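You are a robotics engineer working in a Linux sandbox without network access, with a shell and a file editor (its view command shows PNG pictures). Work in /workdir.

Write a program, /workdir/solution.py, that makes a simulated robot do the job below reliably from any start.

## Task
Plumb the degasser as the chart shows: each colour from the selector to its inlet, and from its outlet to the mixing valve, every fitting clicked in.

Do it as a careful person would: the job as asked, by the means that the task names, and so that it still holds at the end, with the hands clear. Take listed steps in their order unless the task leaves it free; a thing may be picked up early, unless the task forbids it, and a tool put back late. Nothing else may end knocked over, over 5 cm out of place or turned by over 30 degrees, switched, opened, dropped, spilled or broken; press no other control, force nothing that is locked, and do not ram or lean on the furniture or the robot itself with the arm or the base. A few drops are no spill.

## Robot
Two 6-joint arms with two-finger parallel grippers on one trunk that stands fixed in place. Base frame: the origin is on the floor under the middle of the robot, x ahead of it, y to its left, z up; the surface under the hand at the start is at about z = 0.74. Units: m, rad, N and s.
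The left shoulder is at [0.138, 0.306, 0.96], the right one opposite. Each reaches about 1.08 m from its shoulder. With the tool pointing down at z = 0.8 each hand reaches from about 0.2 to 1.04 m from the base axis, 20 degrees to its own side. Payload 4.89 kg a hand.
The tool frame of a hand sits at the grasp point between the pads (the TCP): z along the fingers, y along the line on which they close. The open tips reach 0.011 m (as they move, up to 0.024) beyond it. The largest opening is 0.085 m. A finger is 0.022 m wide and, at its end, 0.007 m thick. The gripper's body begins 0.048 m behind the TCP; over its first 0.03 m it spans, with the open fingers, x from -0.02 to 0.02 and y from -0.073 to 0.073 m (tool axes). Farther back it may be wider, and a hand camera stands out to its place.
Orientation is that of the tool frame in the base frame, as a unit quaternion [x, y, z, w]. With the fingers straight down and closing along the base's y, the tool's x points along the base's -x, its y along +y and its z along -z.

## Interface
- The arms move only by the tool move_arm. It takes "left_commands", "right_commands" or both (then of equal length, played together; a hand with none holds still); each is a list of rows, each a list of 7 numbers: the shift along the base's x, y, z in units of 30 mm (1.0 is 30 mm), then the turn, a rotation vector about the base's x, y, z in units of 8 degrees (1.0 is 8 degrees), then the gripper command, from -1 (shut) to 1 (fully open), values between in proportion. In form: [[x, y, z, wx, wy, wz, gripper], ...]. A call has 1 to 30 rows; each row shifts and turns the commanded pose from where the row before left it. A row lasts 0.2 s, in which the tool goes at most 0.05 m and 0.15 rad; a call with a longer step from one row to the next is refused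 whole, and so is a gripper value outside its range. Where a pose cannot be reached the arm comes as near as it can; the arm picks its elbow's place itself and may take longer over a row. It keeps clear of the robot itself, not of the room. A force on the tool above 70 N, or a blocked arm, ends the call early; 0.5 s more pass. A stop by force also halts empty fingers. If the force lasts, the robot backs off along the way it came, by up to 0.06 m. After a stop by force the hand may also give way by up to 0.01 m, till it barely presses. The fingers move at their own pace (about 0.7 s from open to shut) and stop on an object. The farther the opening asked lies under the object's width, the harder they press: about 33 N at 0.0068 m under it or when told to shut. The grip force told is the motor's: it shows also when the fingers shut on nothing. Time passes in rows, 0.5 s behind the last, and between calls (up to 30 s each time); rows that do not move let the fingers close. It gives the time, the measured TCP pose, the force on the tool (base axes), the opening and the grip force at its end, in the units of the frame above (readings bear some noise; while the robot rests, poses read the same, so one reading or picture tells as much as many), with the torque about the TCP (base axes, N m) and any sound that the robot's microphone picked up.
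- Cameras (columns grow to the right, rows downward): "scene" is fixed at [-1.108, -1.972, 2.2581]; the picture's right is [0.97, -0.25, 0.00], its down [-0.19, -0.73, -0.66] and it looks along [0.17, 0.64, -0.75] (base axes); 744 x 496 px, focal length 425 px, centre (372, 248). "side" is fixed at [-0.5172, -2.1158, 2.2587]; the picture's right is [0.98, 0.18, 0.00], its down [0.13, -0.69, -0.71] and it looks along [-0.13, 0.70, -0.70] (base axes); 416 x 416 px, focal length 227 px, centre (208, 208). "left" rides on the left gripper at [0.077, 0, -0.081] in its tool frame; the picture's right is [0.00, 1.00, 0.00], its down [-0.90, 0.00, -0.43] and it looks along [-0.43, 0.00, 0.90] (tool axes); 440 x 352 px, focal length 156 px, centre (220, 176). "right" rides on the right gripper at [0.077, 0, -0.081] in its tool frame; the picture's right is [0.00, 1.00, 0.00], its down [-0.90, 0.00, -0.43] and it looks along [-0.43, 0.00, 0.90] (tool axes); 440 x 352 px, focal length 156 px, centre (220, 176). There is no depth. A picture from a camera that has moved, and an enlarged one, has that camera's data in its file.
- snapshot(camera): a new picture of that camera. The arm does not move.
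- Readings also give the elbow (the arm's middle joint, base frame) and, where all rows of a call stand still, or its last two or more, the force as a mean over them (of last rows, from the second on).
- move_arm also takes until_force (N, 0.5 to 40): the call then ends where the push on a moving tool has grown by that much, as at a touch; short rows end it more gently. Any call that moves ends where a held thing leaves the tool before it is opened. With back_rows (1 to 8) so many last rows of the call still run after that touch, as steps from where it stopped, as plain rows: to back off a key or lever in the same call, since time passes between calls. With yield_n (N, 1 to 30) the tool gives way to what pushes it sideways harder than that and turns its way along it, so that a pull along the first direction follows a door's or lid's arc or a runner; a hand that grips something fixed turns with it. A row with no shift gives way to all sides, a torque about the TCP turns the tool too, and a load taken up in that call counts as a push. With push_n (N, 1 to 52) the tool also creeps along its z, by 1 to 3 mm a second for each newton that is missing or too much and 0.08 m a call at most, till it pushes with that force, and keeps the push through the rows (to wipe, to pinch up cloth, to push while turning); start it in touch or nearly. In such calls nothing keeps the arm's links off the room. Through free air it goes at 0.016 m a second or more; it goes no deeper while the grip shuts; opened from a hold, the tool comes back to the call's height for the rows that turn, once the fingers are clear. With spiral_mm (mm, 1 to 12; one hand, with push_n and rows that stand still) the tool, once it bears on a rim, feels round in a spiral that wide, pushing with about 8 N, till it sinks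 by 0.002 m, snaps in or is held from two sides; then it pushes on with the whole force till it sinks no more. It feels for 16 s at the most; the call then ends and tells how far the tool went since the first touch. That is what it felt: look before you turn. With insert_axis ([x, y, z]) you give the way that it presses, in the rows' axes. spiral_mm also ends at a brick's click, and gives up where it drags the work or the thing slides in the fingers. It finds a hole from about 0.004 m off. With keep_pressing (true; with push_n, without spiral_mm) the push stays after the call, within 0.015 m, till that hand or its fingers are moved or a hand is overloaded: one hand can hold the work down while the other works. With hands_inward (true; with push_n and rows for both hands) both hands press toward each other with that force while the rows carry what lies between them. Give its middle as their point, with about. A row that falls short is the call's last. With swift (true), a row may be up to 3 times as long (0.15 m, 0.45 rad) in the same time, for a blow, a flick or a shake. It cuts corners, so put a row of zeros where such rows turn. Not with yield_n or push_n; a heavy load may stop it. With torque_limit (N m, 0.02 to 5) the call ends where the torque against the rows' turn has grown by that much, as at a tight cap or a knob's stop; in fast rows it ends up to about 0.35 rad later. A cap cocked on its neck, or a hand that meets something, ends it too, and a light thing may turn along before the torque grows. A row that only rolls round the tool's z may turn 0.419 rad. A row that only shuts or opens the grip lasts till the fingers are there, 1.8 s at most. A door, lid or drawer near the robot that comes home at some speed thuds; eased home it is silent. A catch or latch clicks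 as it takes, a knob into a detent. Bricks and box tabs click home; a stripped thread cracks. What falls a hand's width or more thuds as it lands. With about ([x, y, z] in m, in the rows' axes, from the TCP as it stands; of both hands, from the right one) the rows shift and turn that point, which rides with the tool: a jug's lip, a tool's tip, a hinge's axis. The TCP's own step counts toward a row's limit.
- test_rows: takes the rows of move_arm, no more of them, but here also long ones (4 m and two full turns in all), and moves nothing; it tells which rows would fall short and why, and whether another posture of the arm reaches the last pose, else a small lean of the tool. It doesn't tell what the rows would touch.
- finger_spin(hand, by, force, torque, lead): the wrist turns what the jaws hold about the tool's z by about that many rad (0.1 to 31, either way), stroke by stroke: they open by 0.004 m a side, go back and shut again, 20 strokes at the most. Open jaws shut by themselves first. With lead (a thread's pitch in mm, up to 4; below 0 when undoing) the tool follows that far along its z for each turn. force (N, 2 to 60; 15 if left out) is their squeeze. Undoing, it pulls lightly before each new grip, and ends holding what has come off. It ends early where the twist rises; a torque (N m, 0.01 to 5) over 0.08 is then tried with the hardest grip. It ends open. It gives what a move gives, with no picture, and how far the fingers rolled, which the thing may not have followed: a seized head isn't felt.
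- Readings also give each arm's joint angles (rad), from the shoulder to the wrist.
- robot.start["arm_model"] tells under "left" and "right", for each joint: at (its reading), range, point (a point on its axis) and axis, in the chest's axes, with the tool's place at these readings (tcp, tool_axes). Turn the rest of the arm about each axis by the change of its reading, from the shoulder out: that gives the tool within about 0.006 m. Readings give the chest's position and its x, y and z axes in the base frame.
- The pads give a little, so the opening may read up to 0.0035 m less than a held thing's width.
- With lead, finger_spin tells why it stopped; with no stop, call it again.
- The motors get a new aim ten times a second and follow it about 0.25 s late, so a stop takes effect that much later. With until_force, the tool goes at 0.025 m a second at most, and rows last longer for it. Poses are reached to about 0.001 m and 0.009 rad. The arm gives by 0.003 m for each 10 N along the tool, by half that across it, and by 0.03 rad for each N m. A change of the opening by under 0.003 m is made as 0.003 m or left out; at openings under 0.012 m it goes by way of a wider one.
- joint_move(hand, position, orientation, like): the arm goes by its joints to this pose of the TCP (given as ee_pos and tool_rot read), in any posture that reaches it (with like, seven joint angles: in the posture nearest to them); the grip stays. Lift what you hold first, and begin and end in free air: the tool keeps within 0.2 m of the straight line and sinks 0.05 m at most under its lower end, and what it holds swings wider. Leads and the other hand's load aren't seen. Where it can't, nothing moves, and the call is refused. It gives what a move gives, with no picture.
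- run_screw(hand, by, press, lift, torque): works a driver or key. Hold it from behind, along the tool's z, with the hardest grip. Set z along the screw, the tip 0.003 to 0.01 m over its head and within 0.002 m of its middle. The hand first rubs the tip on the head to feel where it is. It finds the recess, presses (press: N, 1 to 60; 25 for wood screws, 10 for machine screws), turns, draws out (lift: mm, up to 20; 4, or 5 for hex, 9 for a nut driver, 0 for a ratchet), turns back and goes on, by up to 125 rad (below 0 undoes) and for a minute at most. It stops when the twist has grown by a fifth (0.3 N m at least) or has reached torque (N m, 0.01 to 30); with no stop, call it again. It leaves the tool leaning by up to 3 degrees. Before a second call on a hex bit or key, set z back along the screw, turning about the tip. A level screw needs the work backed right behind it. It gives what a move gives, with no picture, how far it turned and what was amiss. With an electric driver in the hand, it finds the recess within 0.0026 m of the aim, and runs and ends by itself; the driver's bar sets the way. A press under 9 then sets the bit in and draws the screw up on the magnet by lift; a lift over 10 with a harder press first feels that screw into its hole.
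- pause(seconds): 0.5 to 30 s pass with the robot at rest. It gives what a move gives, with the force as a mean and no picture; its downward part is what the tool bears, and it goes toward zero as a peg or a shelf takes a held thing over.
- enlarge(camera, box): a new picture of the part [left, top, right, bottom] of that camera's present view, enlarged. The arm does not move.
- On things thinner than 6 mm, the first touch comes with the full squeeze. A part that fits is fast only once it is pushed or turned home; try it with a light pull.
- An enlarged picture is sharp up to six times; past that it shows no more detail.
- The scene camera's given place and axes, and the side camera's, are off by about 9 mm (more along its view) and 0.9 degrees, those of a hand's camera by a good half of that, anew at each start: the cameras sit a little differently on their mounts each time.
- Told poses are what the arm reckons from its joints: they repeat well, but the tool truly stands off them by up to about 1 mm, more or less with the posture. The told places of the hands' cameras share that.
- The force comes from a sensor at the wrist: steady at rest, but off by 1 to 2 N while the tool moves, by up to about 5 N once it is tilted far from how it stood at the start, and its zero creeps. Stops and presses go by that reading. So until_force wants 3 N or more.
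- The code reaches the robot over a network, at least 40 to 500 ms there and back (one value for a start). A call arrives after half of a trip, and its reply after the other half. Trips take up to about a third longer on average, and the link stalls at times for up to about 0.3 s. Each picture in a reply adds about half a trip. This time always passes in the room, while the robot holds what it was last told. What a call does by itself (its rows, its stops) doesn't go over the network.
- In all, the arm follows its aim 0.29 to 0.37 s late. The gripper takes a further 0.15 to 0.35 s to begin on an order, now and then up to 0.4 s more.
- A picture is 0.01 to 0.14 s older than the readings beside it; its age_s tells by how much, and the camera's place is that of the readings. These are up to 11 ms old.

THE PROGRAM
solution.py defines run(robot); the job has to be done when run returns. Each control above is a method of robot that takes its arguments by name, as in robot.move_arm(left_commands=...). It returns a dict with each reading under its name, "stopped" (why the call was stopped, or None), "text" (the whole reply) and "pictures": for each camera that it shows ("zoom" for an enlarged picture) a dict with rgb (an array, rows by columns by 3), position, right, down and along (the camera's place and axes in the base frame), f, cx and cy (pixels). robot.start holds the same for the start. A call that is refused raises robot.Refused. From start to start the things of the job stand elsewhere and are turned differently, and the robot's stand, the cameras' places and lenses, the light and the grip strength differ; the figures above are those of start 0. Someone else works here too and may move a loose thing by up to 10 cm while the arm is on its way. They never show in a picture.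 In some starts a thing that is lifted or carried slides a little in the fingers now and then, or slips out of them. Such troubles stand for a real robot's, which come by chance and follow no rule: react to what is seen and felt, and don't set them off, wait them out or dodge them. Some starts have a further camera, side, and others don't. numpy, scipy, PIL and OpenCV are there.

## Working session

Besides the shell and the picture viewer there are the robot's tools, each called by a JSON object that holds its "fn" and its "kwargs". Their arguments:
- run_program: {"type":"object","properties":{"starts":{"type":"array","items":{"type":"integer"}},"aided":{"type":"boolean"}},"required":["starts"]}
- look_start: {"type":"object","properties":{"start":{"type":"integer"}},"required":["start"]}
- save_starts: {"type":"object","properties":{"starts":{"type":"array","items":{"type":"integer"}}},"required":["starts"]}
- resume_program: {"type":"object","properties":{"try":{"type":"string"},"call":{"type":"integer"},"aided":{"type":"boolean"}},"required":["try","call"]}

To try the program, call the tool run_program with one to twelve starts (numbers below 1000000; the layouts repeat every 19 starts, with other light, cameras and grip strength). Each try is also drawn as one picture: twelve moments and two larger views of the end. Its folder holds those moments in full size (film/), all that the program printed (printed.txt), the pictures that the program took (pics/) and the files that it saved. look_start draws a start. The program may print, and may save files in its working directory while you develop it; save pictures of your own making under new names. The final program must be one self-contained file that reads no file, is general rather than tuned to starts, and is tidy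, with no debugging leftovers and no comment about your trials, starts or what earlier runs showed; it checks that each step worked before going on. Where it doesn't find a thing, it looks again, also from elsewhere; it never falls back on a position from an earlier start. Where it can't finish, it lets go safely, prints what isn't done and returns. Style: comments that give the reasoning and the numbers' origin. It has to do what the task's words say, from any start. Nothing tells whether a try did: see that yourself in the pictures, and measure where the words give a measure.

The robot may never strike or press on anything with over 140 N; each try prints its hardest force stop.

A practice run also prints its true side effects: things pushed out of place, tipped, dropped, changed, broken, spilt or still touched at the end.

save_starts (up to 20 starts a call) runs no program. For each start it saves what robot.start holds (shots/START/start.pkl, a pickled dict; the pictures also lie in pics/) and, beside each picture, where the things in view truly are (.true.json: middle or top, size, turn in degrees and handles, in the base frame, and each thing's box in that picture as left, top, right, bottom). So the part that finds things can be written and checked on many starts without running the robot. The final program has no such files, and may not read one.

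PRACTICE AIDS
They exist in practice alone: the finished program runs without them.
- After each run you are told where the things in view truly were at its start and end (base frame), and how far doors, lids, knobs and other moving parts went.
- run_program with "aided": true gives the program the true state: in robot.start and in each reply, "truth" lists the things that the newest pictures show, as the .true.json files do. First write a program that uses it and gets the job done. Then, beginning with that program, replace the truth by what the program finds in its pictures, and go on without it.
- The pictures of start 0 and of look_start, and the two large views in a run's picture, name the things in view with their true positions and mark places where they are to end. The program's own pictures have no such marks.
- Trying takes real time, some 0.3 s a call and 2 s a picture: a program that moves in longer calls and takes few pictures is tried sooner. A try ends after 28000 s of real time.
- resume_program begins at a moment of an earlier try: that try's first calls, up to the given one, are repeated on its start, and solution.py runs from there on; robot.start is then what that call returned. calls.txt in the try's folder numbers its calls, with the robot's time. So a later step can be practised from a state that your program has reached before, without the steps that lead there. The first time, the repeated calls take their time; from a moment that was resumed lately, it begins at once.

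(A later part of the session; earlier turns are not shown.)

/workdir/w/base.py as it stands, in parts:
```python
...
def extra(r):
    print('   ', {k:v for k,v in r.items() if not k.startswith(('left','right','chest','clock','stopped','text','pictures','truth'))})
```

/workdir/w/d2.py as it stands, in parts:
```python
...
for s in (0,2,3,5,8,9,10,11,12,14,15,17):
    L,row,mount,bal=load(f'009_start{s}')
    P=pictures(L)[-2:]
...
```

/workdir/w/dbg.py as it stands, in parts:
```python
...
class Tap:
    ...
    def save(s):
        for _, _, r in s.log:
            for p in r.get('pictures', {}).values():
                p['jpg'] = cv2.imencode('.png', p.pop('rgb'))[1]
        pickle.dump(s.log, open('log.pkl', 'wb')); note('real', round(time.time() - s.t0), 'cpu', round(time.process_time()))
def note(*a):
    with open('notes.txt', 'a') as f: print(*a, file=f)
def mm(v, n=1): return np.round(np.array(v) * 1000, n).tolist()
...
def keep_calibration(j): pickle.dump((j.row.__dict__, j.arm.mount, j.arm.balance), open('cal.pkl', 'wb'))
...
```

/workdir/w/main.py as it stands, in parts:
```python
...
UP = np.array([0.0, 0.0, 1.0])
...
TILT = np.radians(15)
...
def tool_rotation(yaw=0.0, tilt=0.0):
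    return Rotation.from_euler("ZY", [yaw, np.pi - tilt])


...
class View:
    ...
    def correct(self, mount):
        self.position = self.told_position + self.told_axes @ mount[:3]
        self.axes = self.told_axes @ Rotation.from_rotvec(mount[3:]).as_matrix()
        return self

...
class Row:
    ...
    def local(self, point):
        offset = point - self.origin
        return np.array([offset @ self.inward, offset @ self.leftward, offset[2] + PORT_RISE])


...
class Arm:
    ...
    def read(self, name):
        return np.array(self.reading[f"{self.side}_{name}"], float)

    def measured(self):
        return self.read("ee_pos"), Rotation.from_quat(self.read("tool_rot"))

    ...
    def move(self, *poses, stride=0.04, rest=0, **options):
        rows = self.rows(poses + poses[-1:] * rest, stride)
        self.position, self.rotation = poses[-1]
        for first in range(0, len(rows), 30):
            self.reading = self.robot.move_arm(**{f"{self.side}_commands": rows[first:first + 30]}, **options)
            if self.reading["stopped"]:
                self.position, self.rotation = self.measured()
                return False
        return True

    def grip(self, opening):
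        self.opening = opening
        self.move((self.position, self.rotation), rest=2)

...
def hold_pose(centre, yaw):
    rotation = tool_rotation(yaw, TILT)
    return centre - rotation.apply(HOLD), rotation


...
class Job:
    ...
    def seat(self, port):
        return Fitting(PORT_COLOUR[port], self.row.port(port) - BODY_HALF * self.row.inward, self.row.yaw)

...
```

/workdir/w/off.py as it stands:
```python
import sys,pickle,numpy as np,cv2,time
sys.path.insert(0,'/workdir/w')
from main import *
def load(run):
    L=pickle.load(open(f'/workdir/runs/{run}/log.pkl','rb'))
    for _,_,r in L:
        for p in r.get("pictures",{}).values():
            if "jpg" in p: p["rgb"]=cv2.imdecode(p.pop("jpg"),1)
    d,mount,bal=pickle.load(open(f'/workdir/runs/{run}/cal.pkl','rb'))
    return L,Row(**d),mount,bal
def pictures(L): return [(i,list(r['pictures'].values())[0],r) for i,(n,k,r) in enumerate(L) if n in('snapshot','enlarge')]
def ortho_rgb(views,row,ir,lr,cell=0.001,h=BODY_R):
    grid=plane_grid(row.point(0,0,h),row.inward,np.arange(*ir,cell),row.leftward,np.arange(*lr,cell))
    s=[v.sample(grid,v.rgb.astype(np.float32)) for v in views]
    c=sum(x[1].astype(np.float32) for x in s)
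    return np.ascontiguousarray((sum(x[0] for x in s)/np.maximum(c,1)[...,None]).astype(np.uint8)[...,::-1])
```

View /tmp/a.png

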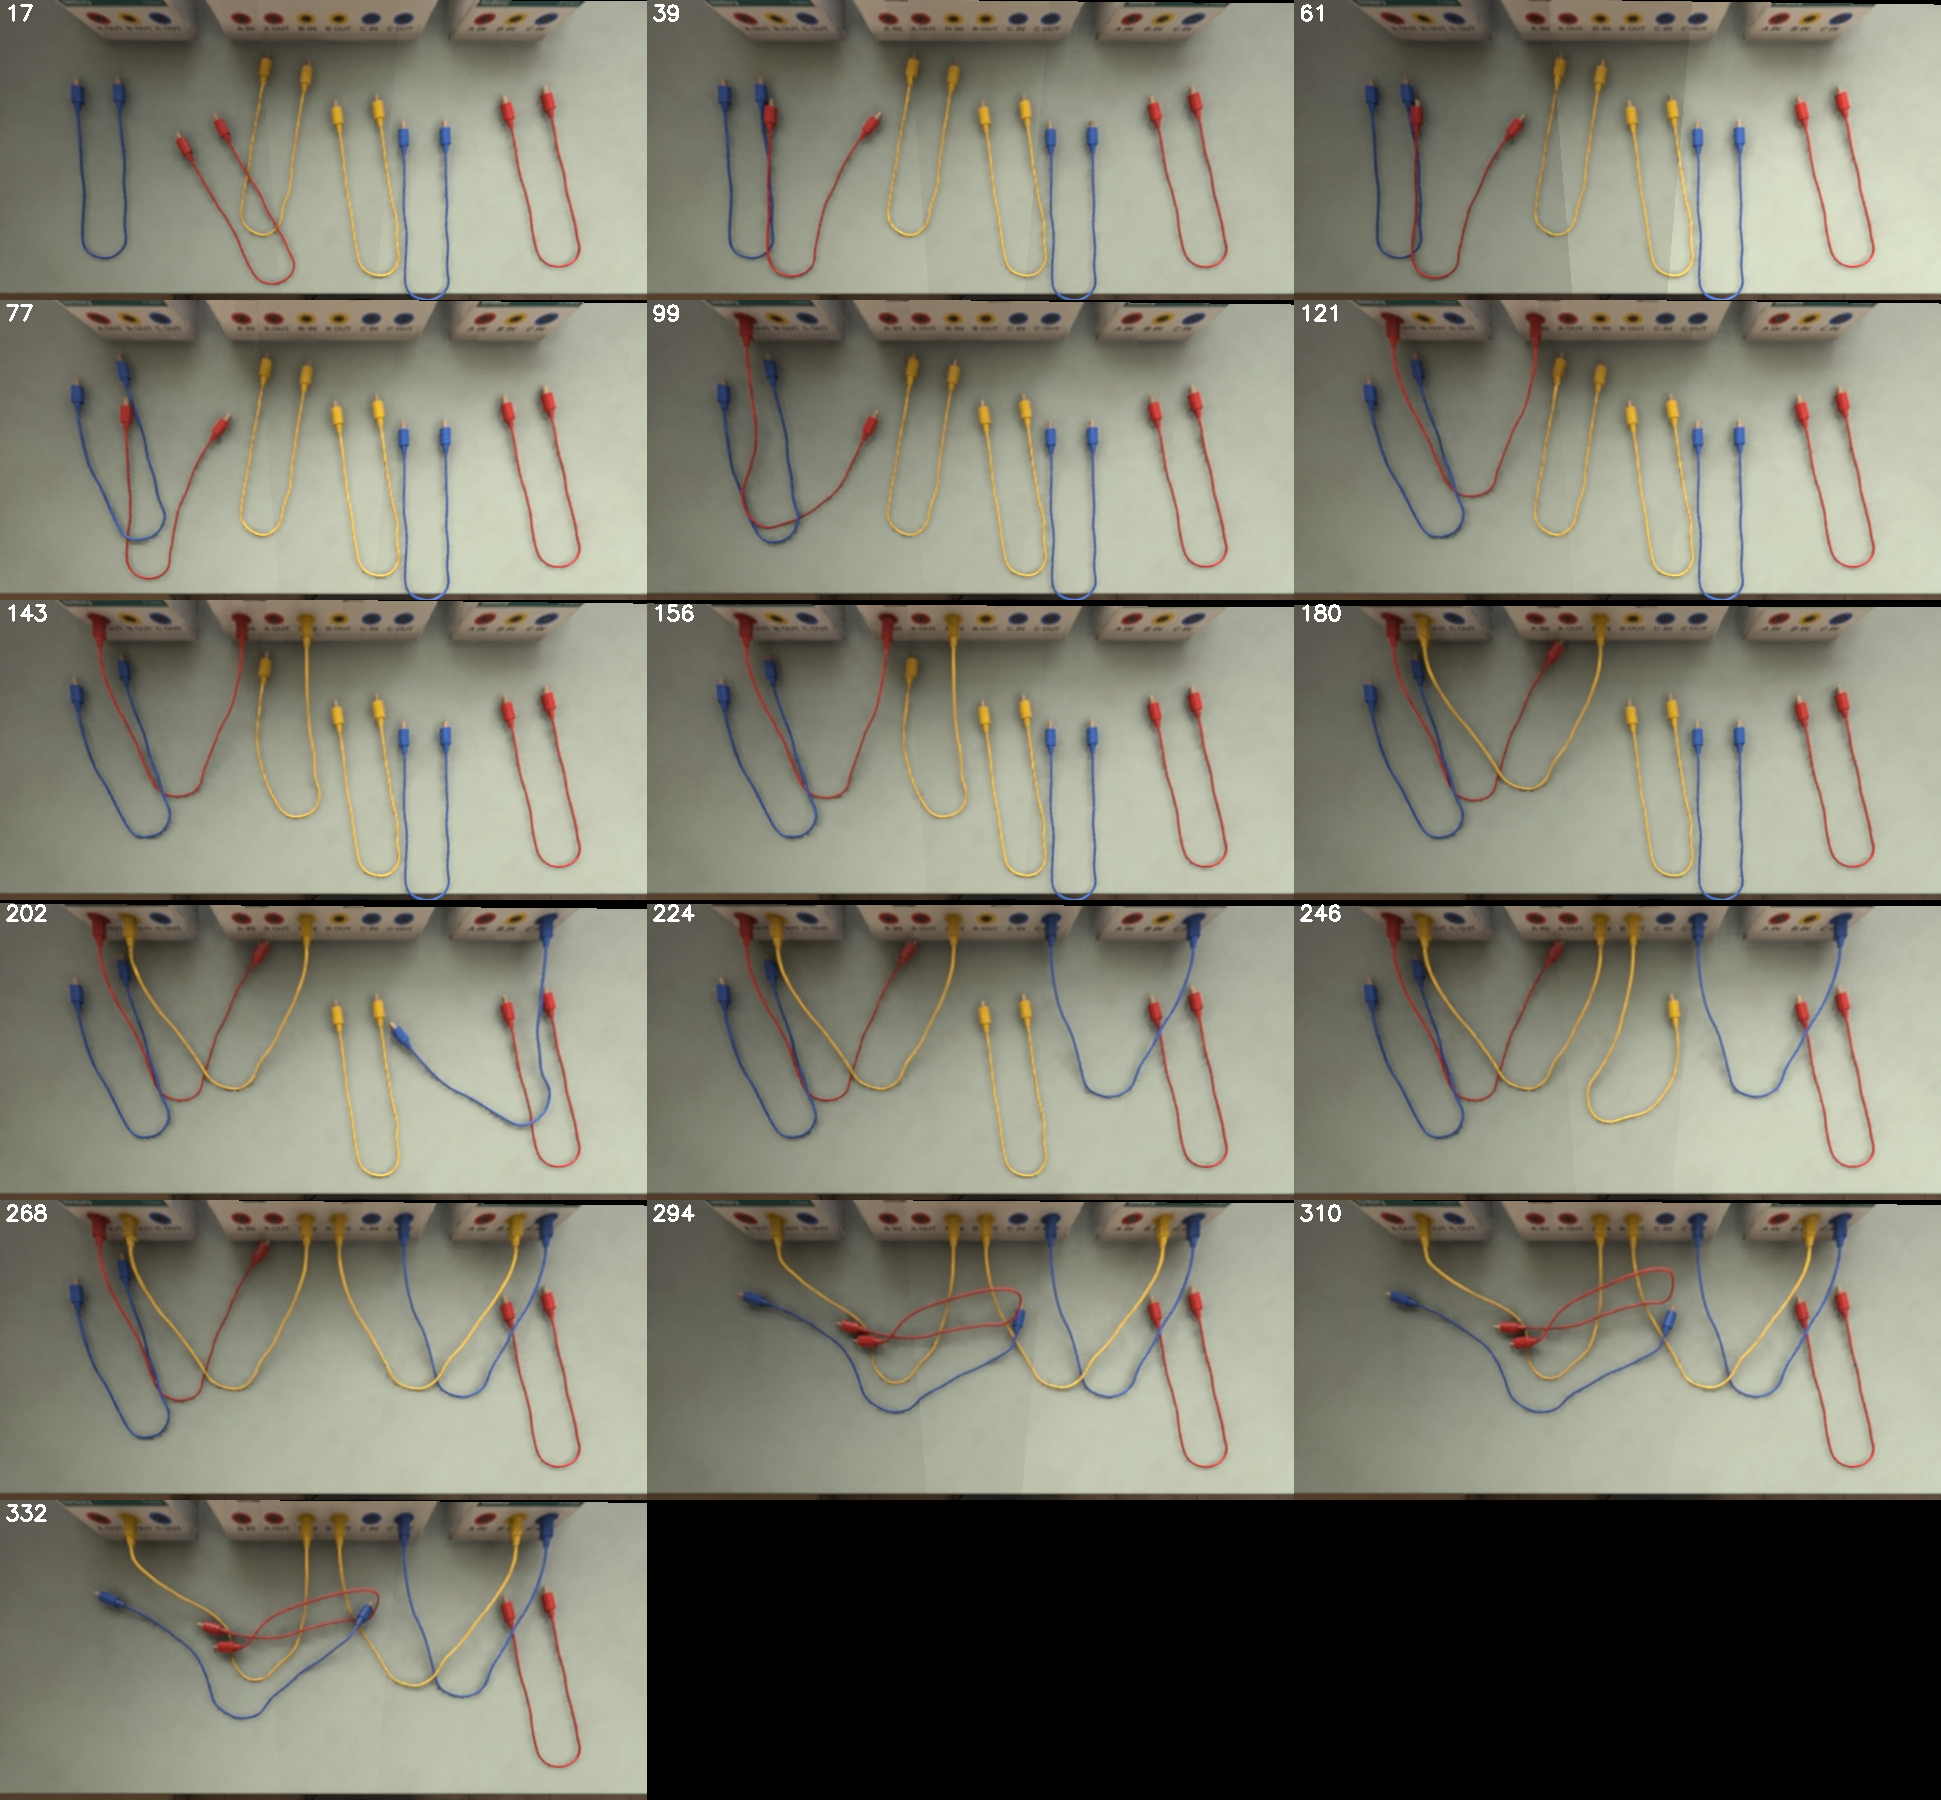

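```bash
cd /workdir/w && cat > d3.py <<'E'
from off import *
ims=[]
for run,sel in (('010_start17',(0,1,4,5,16,17,19,20)),('010_start9',(0,1,2,3,9,10,11,12)),('010_start5',(4,5,6,7,8,9,19,20))):
    L,row,mount,bal=load(run)
    P=[(i,p,r) for i,p,r in pictures(L) if i>16 and p['f']>900 and L[i-1][2].get('left_grip_width',1)<0.016]
    ims.append(np.hstack([cv2.putText(cv2.resize(np.ascontiguousarray(P[k][1]['rgb'][:,70:370,::-1]),None,fx=0.8,fy=0.8,interpolation=cv2.INTER_AREA),str(P[k][0]),(3,15),0,0.5,(255,255,255),1) for k in sel]))
    # commanded vs measured
    pos=np.array(L[0][2]['left_ee_pos']);out=[]
    for i,(n,k,r) in enumerate(L):
        if n=='move_arm' and 'left_commands' in k:
            c=np.array(k['left_commands']);pos=pos+c[:,:3].sum(0)*0.03
            if r['stopped']: pos=np.array(r['left_ee_pos'])
            if c[0,6]==-1 and abs(c[:,:3]).sum()==0: out.append(np.round((r['left_ee_pos']-pos)*1000,1).tolist()+[round((r['left_ee_pos'][2]-row.bench_z)*1000,1)])
    print(out[:10])
cv2.imwrite('/tmp/a.png',np.vstack(ims))
E
python3 d3.py
```

```text
[[0.1, 0.7, 0.1, np.float64(26.7)], [0.4, 0.4, 0.5, np.float64(27.1)], [0.9, 0.5, 0.3, np.float64(26.9)], [0.8, 0.3, -0.1, np.float64(26.5)], [0.7, 0.5, 0.3, np.float64(26.9)], [1.2, 0.5, 0.9, np.float64(27.5)], [1.0, 0.3, 1.3, np.float64(27.9)], [2.0, -0.7, 1.3, np.float64(27.9)], [1.6, -1.0, 2.2, np.float64(28.8)], [0.5, -0.4, 1.7, np.float64(28.3)]]
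[[0.2, -1.3, -0.0, np.float64(26.6)], [0.2, -1.7, 1.4, np.float64(28.0)], [0.8, 0.7, 6.5, np.float64(33.1)], [0.0, -0.3, 1.8, np.float64(28.4)], [0.5, -0.2, 1.5, np.float64(28.1)], [0.7, -1.1, 1.5, np.float64(28.1)], [-0.2, 1.2, -2.0, np.float64(47.1)], [0.2, 0.9, -0.5, np.float64(26.1)], [-0.3, 0.3, -0.5, np.float64(26.1)], [-0.9, 0.5, 0.1, np.float64(26.7)]]
[[0.6, 0.1, -0.8, np.float64(25.8)], [-0.2, 0.3, -0.5, np.float64(26.1)], [-0.3, 0.2, 0.2, np.float64(26.8)], [-0.1, 0.5, 2.5, np.float64(29.1)], [0.0, 0.4, 0.9, np.float64(27.5)], [-0.1, 0.6, 0.7, np.float64(27.3)], [1.4, 0.8, 2.1, np.float64(28.7)], [2.0, 0.6, 1.9, np.float64(28.5)], [2.1, 0.8, 1.7, np.float64(28.3)], [1.2, 0.1, 1.8, np.float64(28.4)]]
```

View /tmp/a.png

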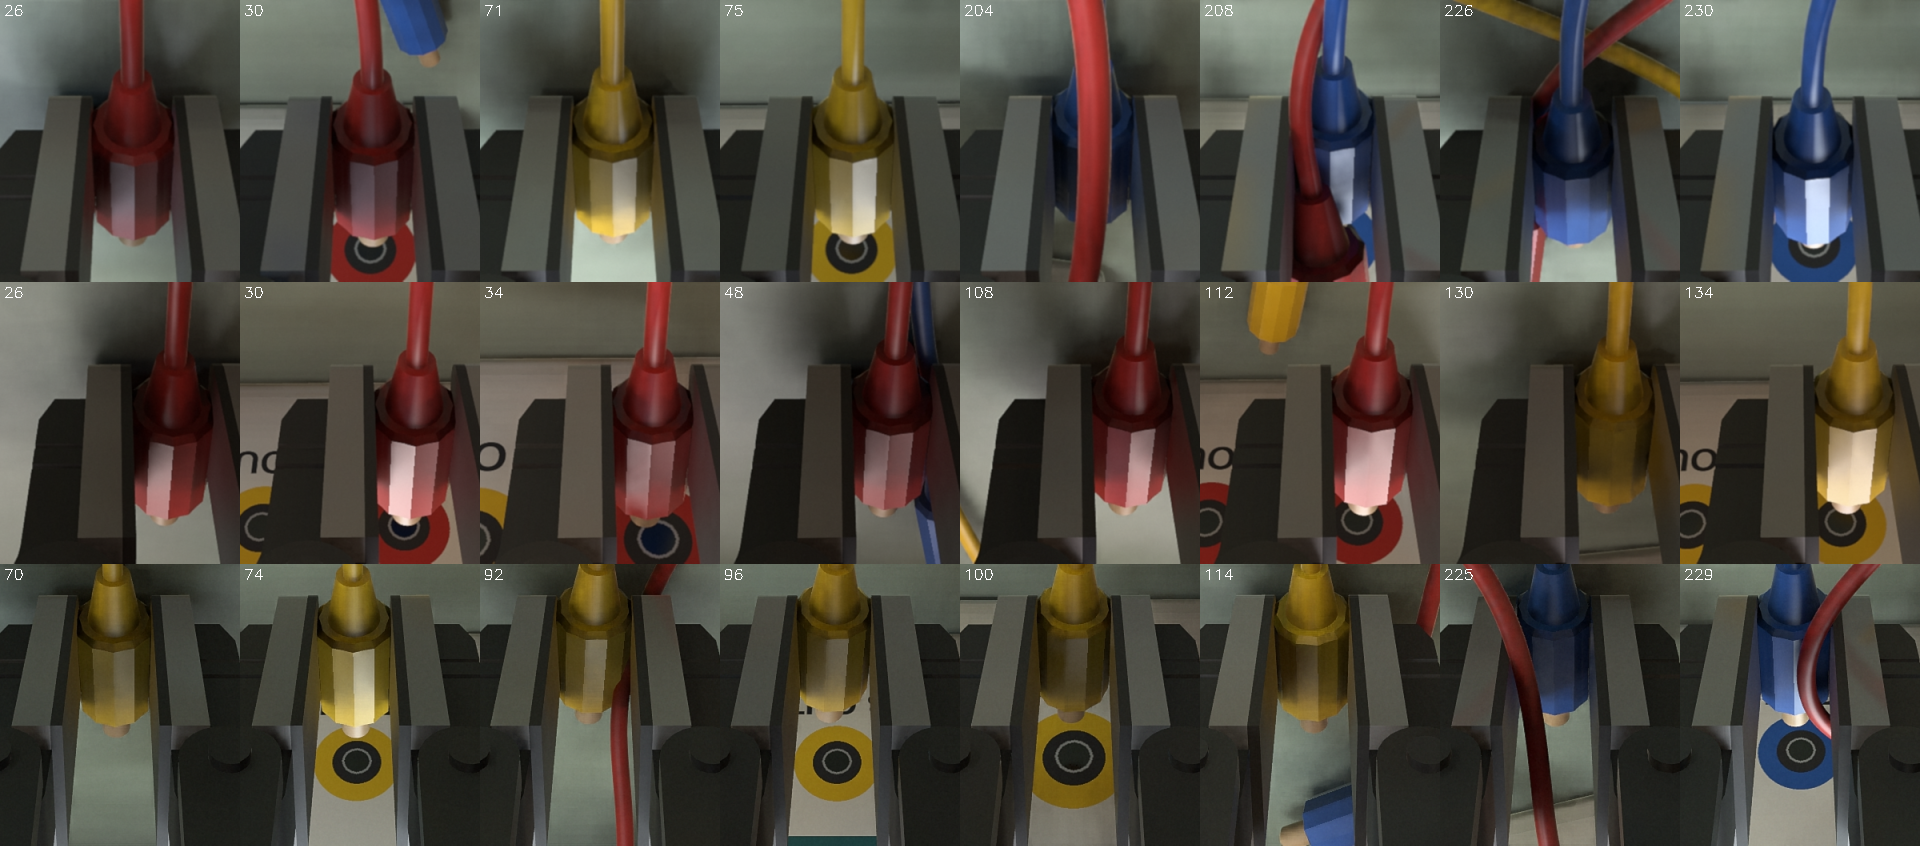

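```bash
cd /workdir && sed -n '203,208p' runs/010_start17/calls.txt | cut -c1-150; cat > w/mk.py <<'E'
# usage: mk.py [calrun] [extra.py]  -> solution.py with an inlined calibration for resumed tries
import sys,pickle,numpy as np
s=open('/workdir/w/main.py').read()+open('/workdir/w/dbg.py').read()
if len(sys.argv)>1:
    d,m,b=pickle.load(open(f'/workdir/runs/{sys.argv[1]}/cal.pkl','rb'))
    s+=f"\ndef restore(j):\n    j.row=Row(np.array({d['origin'].tolist()}),{float(d['yaw'])},np.array({d['shifts'].tolist()})); j.arm.mount=np.array({m.tolist()}); j.arm.balance=np.array({b.tolist()}); keep_calibration(j)\n"
    s+=open('/workdir/w/'+sys.argv[2]).read()
open('/workdir/solution.py','w').write(s)
E
cat > w/e1.py <<'E'
def run(robot):
    robot = Tap(robot); j = Job(robot); restore(j); arm, row = j.arm, j.row
    arm.opening = 0
    arm.move((arm.position + 0.085 * UP, arm.rotation), stride=0.02, rest=3)
    note(arm.read('mean force'))
    p0 = arm.position; p1 = hold_pose(j.seat(7).centre - 0.06 * row.inward + 0.045 * UP, 0)[0]
    for t in np.r_[0.3, 0.5, np.arange(0.6, 1.01, 0.015)]:
        arm.move((p0 + t * (p1 - p0), tool_rotation(0, TILT)), stride=0.01, rest=2)
        note(mm(row.local(arm.position), 0), arm.read('mean force'), arm.reading.get('heard'))
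        if arm.reading.get('heard'): break
    for target in (np.array([0.55, -0.15, 0.86]), np.array([0.55, 0.2, 0.86]), np.array([0.55, 0.2, 0.83])):
        arm.move((target, tool_rotation(0, TILT)), rest=1)
        for k in range(4):
            p, r = arm.measured()
            note('err', mm(p - target), np.degrees((r * tool_rotation(0, TILT).inv()).as_rotvec()).round(2))
            arm.move((arm.position - (p - target) * (k > 0), arm.rotation), rest=1)
    arm.move((np.array([0.5, -0.3, 0.86]), arm.rotation)); arm.grip(0.022)
    s = j.seat(11).centre
    arm.move(hold_pose(s + 0.08 * UP - 0.02 * row.inward, 0), hold_pose(s + 0.03 * UP - 0.002 * row.inward, 0), stride=0.02)
    arm.move(hold_pose(s - 0.002 * row.inward, 0), stride=0.005, rest=1); arm.grip(0)
    for k in range(14):
        arm.move((arm.position - 0.001 * row.inward, arm.rotation), rest=2)
        note('pull', k, mm(row.local(arm.measured()[0])), arm.read('mean force'), arm.reading.get('heard'))
        if arm.reading.get('heard'): break
    robot.save()
E
python3 w/mk.py 010_start17 e1.py
```

```text
203 371.5 s move_arm
204 371.9 s enlarge
205 374.4 s move_arm
206 378.4 s move_arm
207 379.9 s move_arm
208 380.2 s enlarge
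```

{"fn": "resume_program", "kwargs": {"try": "010_start17", "call": 204}}

```text
start 17: the program ran to its end; ended at 481 s after 59 calls; force stops 0; side effects: dg fittingb is still touched; picture: runs/011_start17/film.png
truly, at the start (base frame, m): red tube middle [0.442, 0.144, 0.743]; red fitting middle [0.528, 0.235, 0.747], turned 120.0 degrees; red fitting middle [0.558, 0.189, 0.747], turned 123.0 degrees; yellow tube middle [0.407, 0.131, 0.744]; yellow fitting middle [0.533, 0.138, 0.747], turned 87.0 degrees; yellow fitting middle [0.523, 0.089, 0.747], turned 81.0 degrees; blue tube middle [0.453, 0.333, 0.743]; blue fitting middle [0.563, 0.394, 0.747], turned 107.0 degrees; blue fitting middle [0.578, 0.343, 0.747], turned 107.0 degrees; red tube middle [0.453, -0.147, 0.743]; red fitting middle [0.576, -0.162, 0.747], turned 75.0 degrees; red fitting middle [0.56, -0.212, 0.747], turned 72.0 degrees; yellow tube middle [0.403, 0.006, 0.743]; yellow fitting middle [0.522, 0.046, 0.747], turned 96.0 degrees; yellow fitting middle [0.527, -0.007, 0.747], turned 96.0 degrees; blue tube middle [0.427, -0.1, 0.743]
truly, at the end (base frame, m): red tube middle [0.453, -0.188, 0.748]; red fitting middle [0.56, -0.31, 0.747], turned -76.0 degrees; red fitting middle [0.499, 0.007, 0.749], turned 42.0 degrees; yellow tube middle [0.51, 0.167, 0.761]; yellow fitting middle [0.612, 0.296, 0.788], turned 90.0 degrees; yellow fitting middle [0.612, 0.089, 0.788], turned 91.0 degrees; blue tube middle [0.44, -0.103, 0.745]; blue fitting middle [0.485, 0.105, 0.747], turned 168.0 degrees; blue fitting middle [0.491, -0.302, 0.747], turned 50.0 degrees; red tube middle [0.449, -0.155, 0.743]; red fitting middle [0.576, -0.163, 0.747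], turned 75.0 degrees; red fitting middle [0.558, -0.213, 0.747], turned 76.0 degrees; yellow tube middle [0.504, -0.06, 0.762]; yellow fitting middle [0.612, 0.051, 0.788], turned 92.0 degrees; yellow fitting middle [0.612, -0.156, 0.788], turned 90.0 degrees; blue tube middle [0.495, -0.116, 0.761]
```

```bash
cd /workdir && cat runs/011_start17/notes.txt
```

```text
HEARD pop 1
[-0.69  0.6  -1.24]
[-60.0, 171.0, 113.0] [-0.74  1.14 -0.93] None
[-66.0, 106.0, 113.0] [-0.94  0.87 -1.03] None
[-69.0, 73.0, 113.0] [-0.84  1.07 -0.67] None
[-69.0, 68.0, 113.0] [-0.45  0.71 -1.  ] None
[-70.0, 64.0, 113.0] [-0.59  1.09 -1.06] None
[-70.0, 59.0, 113.0] [-0.92  1.03 -0.98] None
[-71.0, 54.0, 113.0] [-0.76  1.02 -1.2 ] None
[-71.0, 49.0, 113.0] [-0.6   1.23 -1.07] None
[-71.0, 44.0, 113.0] [-0.7   1.17 -1.28] None
[-72.0, 39.0, 113.0] [-0.59  0.92 -1.15] None
[-72.0, 34.0, 113.0] [-0.84  1.03 -1.06] None
[-73.0, 29.0, 113.0] [-1.13  1.23 -1.12] None
[-73.0, 24.0, 113.0] [-0.93  1.02 -1.27] None
[-74.0, 20.0, 113.0] [-0.6   1.42 -0.8 ] None
[-74.0, 15.0, 113.0] [-0.95  1.21 -0.82] None
[-74.0, 10.0, 113.0] [-0.96  1.22 -1.27] None
[-75.0, 5.0, 113.0] [-0.44  1.15 -1.41] None
[-75.0, 0.0, 113.0] [-0.56  1.03 -1.18] None
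[-76.0, -5.0, 113.0] [-0.61  1.38 -1.37] None
[-76.0, -10.0, 113.0] [-0.98  1.52 -1.35] None
[-77.0, -15.0, 113.0] [-0.6   1.21 -0.96] None
[-77.0, -20.0, 113.0] [-0.66  1.25 -0.95] None
[-77.0, -24.0, 113.0] [-0.8   1.17 -1.4 ] None
[-78.0, -29.0, 113.0] [-0.62  1.18 -1.61] None
[-78.0, -34.0, 113.0] [-0.83  1.25 -1.42] None
[-79.0, -39.0, 113.0] [-0.64  1.11 -1.45] None
[-79.0, -44.0, 113.0] [-0.8   1.26 -1.02] None
[-80.0, -49.0, 113.0] [-0.93  1.34 -0.98] None
[-80.0, -54.0, 113.0] [-0.88  1.39 -1.04] None
[-80.0, -59.0, 113.0] [-0.55  1.2  -1.12] None
err [0.9, -0.1, 0.9] [ 0.03 -0.06 -0.23]
err [1.0, -0.1, 0.8] [ 0.03 -0.06 -0.23]
err [0.0, 0.3, -0.1] [ 0.03 -0.06 -0.23]
err [-0.1, -0.6, -0.1] [ 0.03 -0.06 -0.23]
err [1.3, -0.3, 1.6] [ 0.03 -0.06 -0.23]
err [1.3, -0.5, 1.5] [ 0.03 -0.06 -0.23]
err [-0.4, -0.3, -0.3] [ 0.03 -0.06 -0.23]
err [-0.4, -0.3, -0.3] [ 0.03 -0.06 -0.23]
err [0.5, -0.4, 1.2] [ 0.03 -0.06 -0.23]
err [0.6, -0.4, 1.2] [ 0.03 -0.06 -0.23]
err [0.6, -0.6, 0.0] [ 0.03 -0.06 -0.23]
err [-0.1, 0.7, 0.1] [ 0.03 -0.06 -0.23]
HEARD pop 47
HEARD thud 48
pull 0 [-21.6, -262.5, 68.7] [ 1.5   2.95 -0.49] None
pull 1 [-21.7, -262.4, 68.6] [ 3.95  2.28 -0.52] None
pull 2 [-21.9, -262.4, 68.7] [ 6.76  1.23 -0.53] None
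pull 3 [-22.0, -262.3, 68.8] [ 6.8   1.33 -0.59] None
pull 4 [-23.2, -262.4, 68.8] [ 7.24  0.81 -0.55] None
pull 5 [-24.3, -262.2, 68.9] [ 7.62  0.87 -0.62] None
pull 6 [-25.2, -262.2, 68.9] [ 7.56  0.76 -0.54] None
HEARD pop 59
pull 7 [-30.0, -262.4, 69.1] [-0.85  2.96 -0.13] pop
real 223 cpu 1
```

```bash
cd /workdir/w && cat > d4.py <<'E'
from off import *
ims=[]
for s in (0,2,3,5,9,12):
    L,row,mount,bal=load(f'009_start{s}')
    P=pictures(L)
    v=[View(P[0][1],bal).correct(mount)]
    im=ortho_rgb(v,row,(-0.25,0.30),(0.0,0.75),0.0025,0.0)
    im=np.ascontiguousarray(im)
    for y in (0.4,0.5,0.6): cv2.line(im,(int(y/0.0025),0),(int(y/0.0025),20),(0,0,255),1)
    cv2.putText(im,'%d yc=%.2f'%(s,row.origin[1]),(3,215),0,0.5,(0,0,255),1)
    ims.append(im)
    print(s,L[0][2]['left_ee_pos'],L[0][2]['right_ee_pos'],L[0][2]['arm_model']['left']['point'][0])
cv2.imwrite('/tmp/a.png',np.hstack(ims))
E
python3 d4.py
```

```text
0 [0.4121, 0.4982, 1.0502] [0.5564, 0.0659, 1.0368] [0.06, 0.42, 0.0]
2 [0.5297, 0.4064, 1.0304] [0.5574, -0.0613, 1.077] [0.06, 0.42, 0.0]
3 [0.5822, 0.3727, 1.0369] [0.6652, -0.1793, 1.0438] [0.06, 0.42, 0.0]
5 [0.4161, 0.3753, 1.1318] [0.5544, -0.0834, 1.0757] [0.06, 0.42, 0.0]
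9 [0.4122, 0.3805, 1.0823] [0.5518, -0.0957, 1.0897] [0.06, 0.42, 0.0]
12 [0.4347, 0.3535, 1.1159] [0.5498, -0.1112, 1.118] [0.06, 0.42, 0.0]
```

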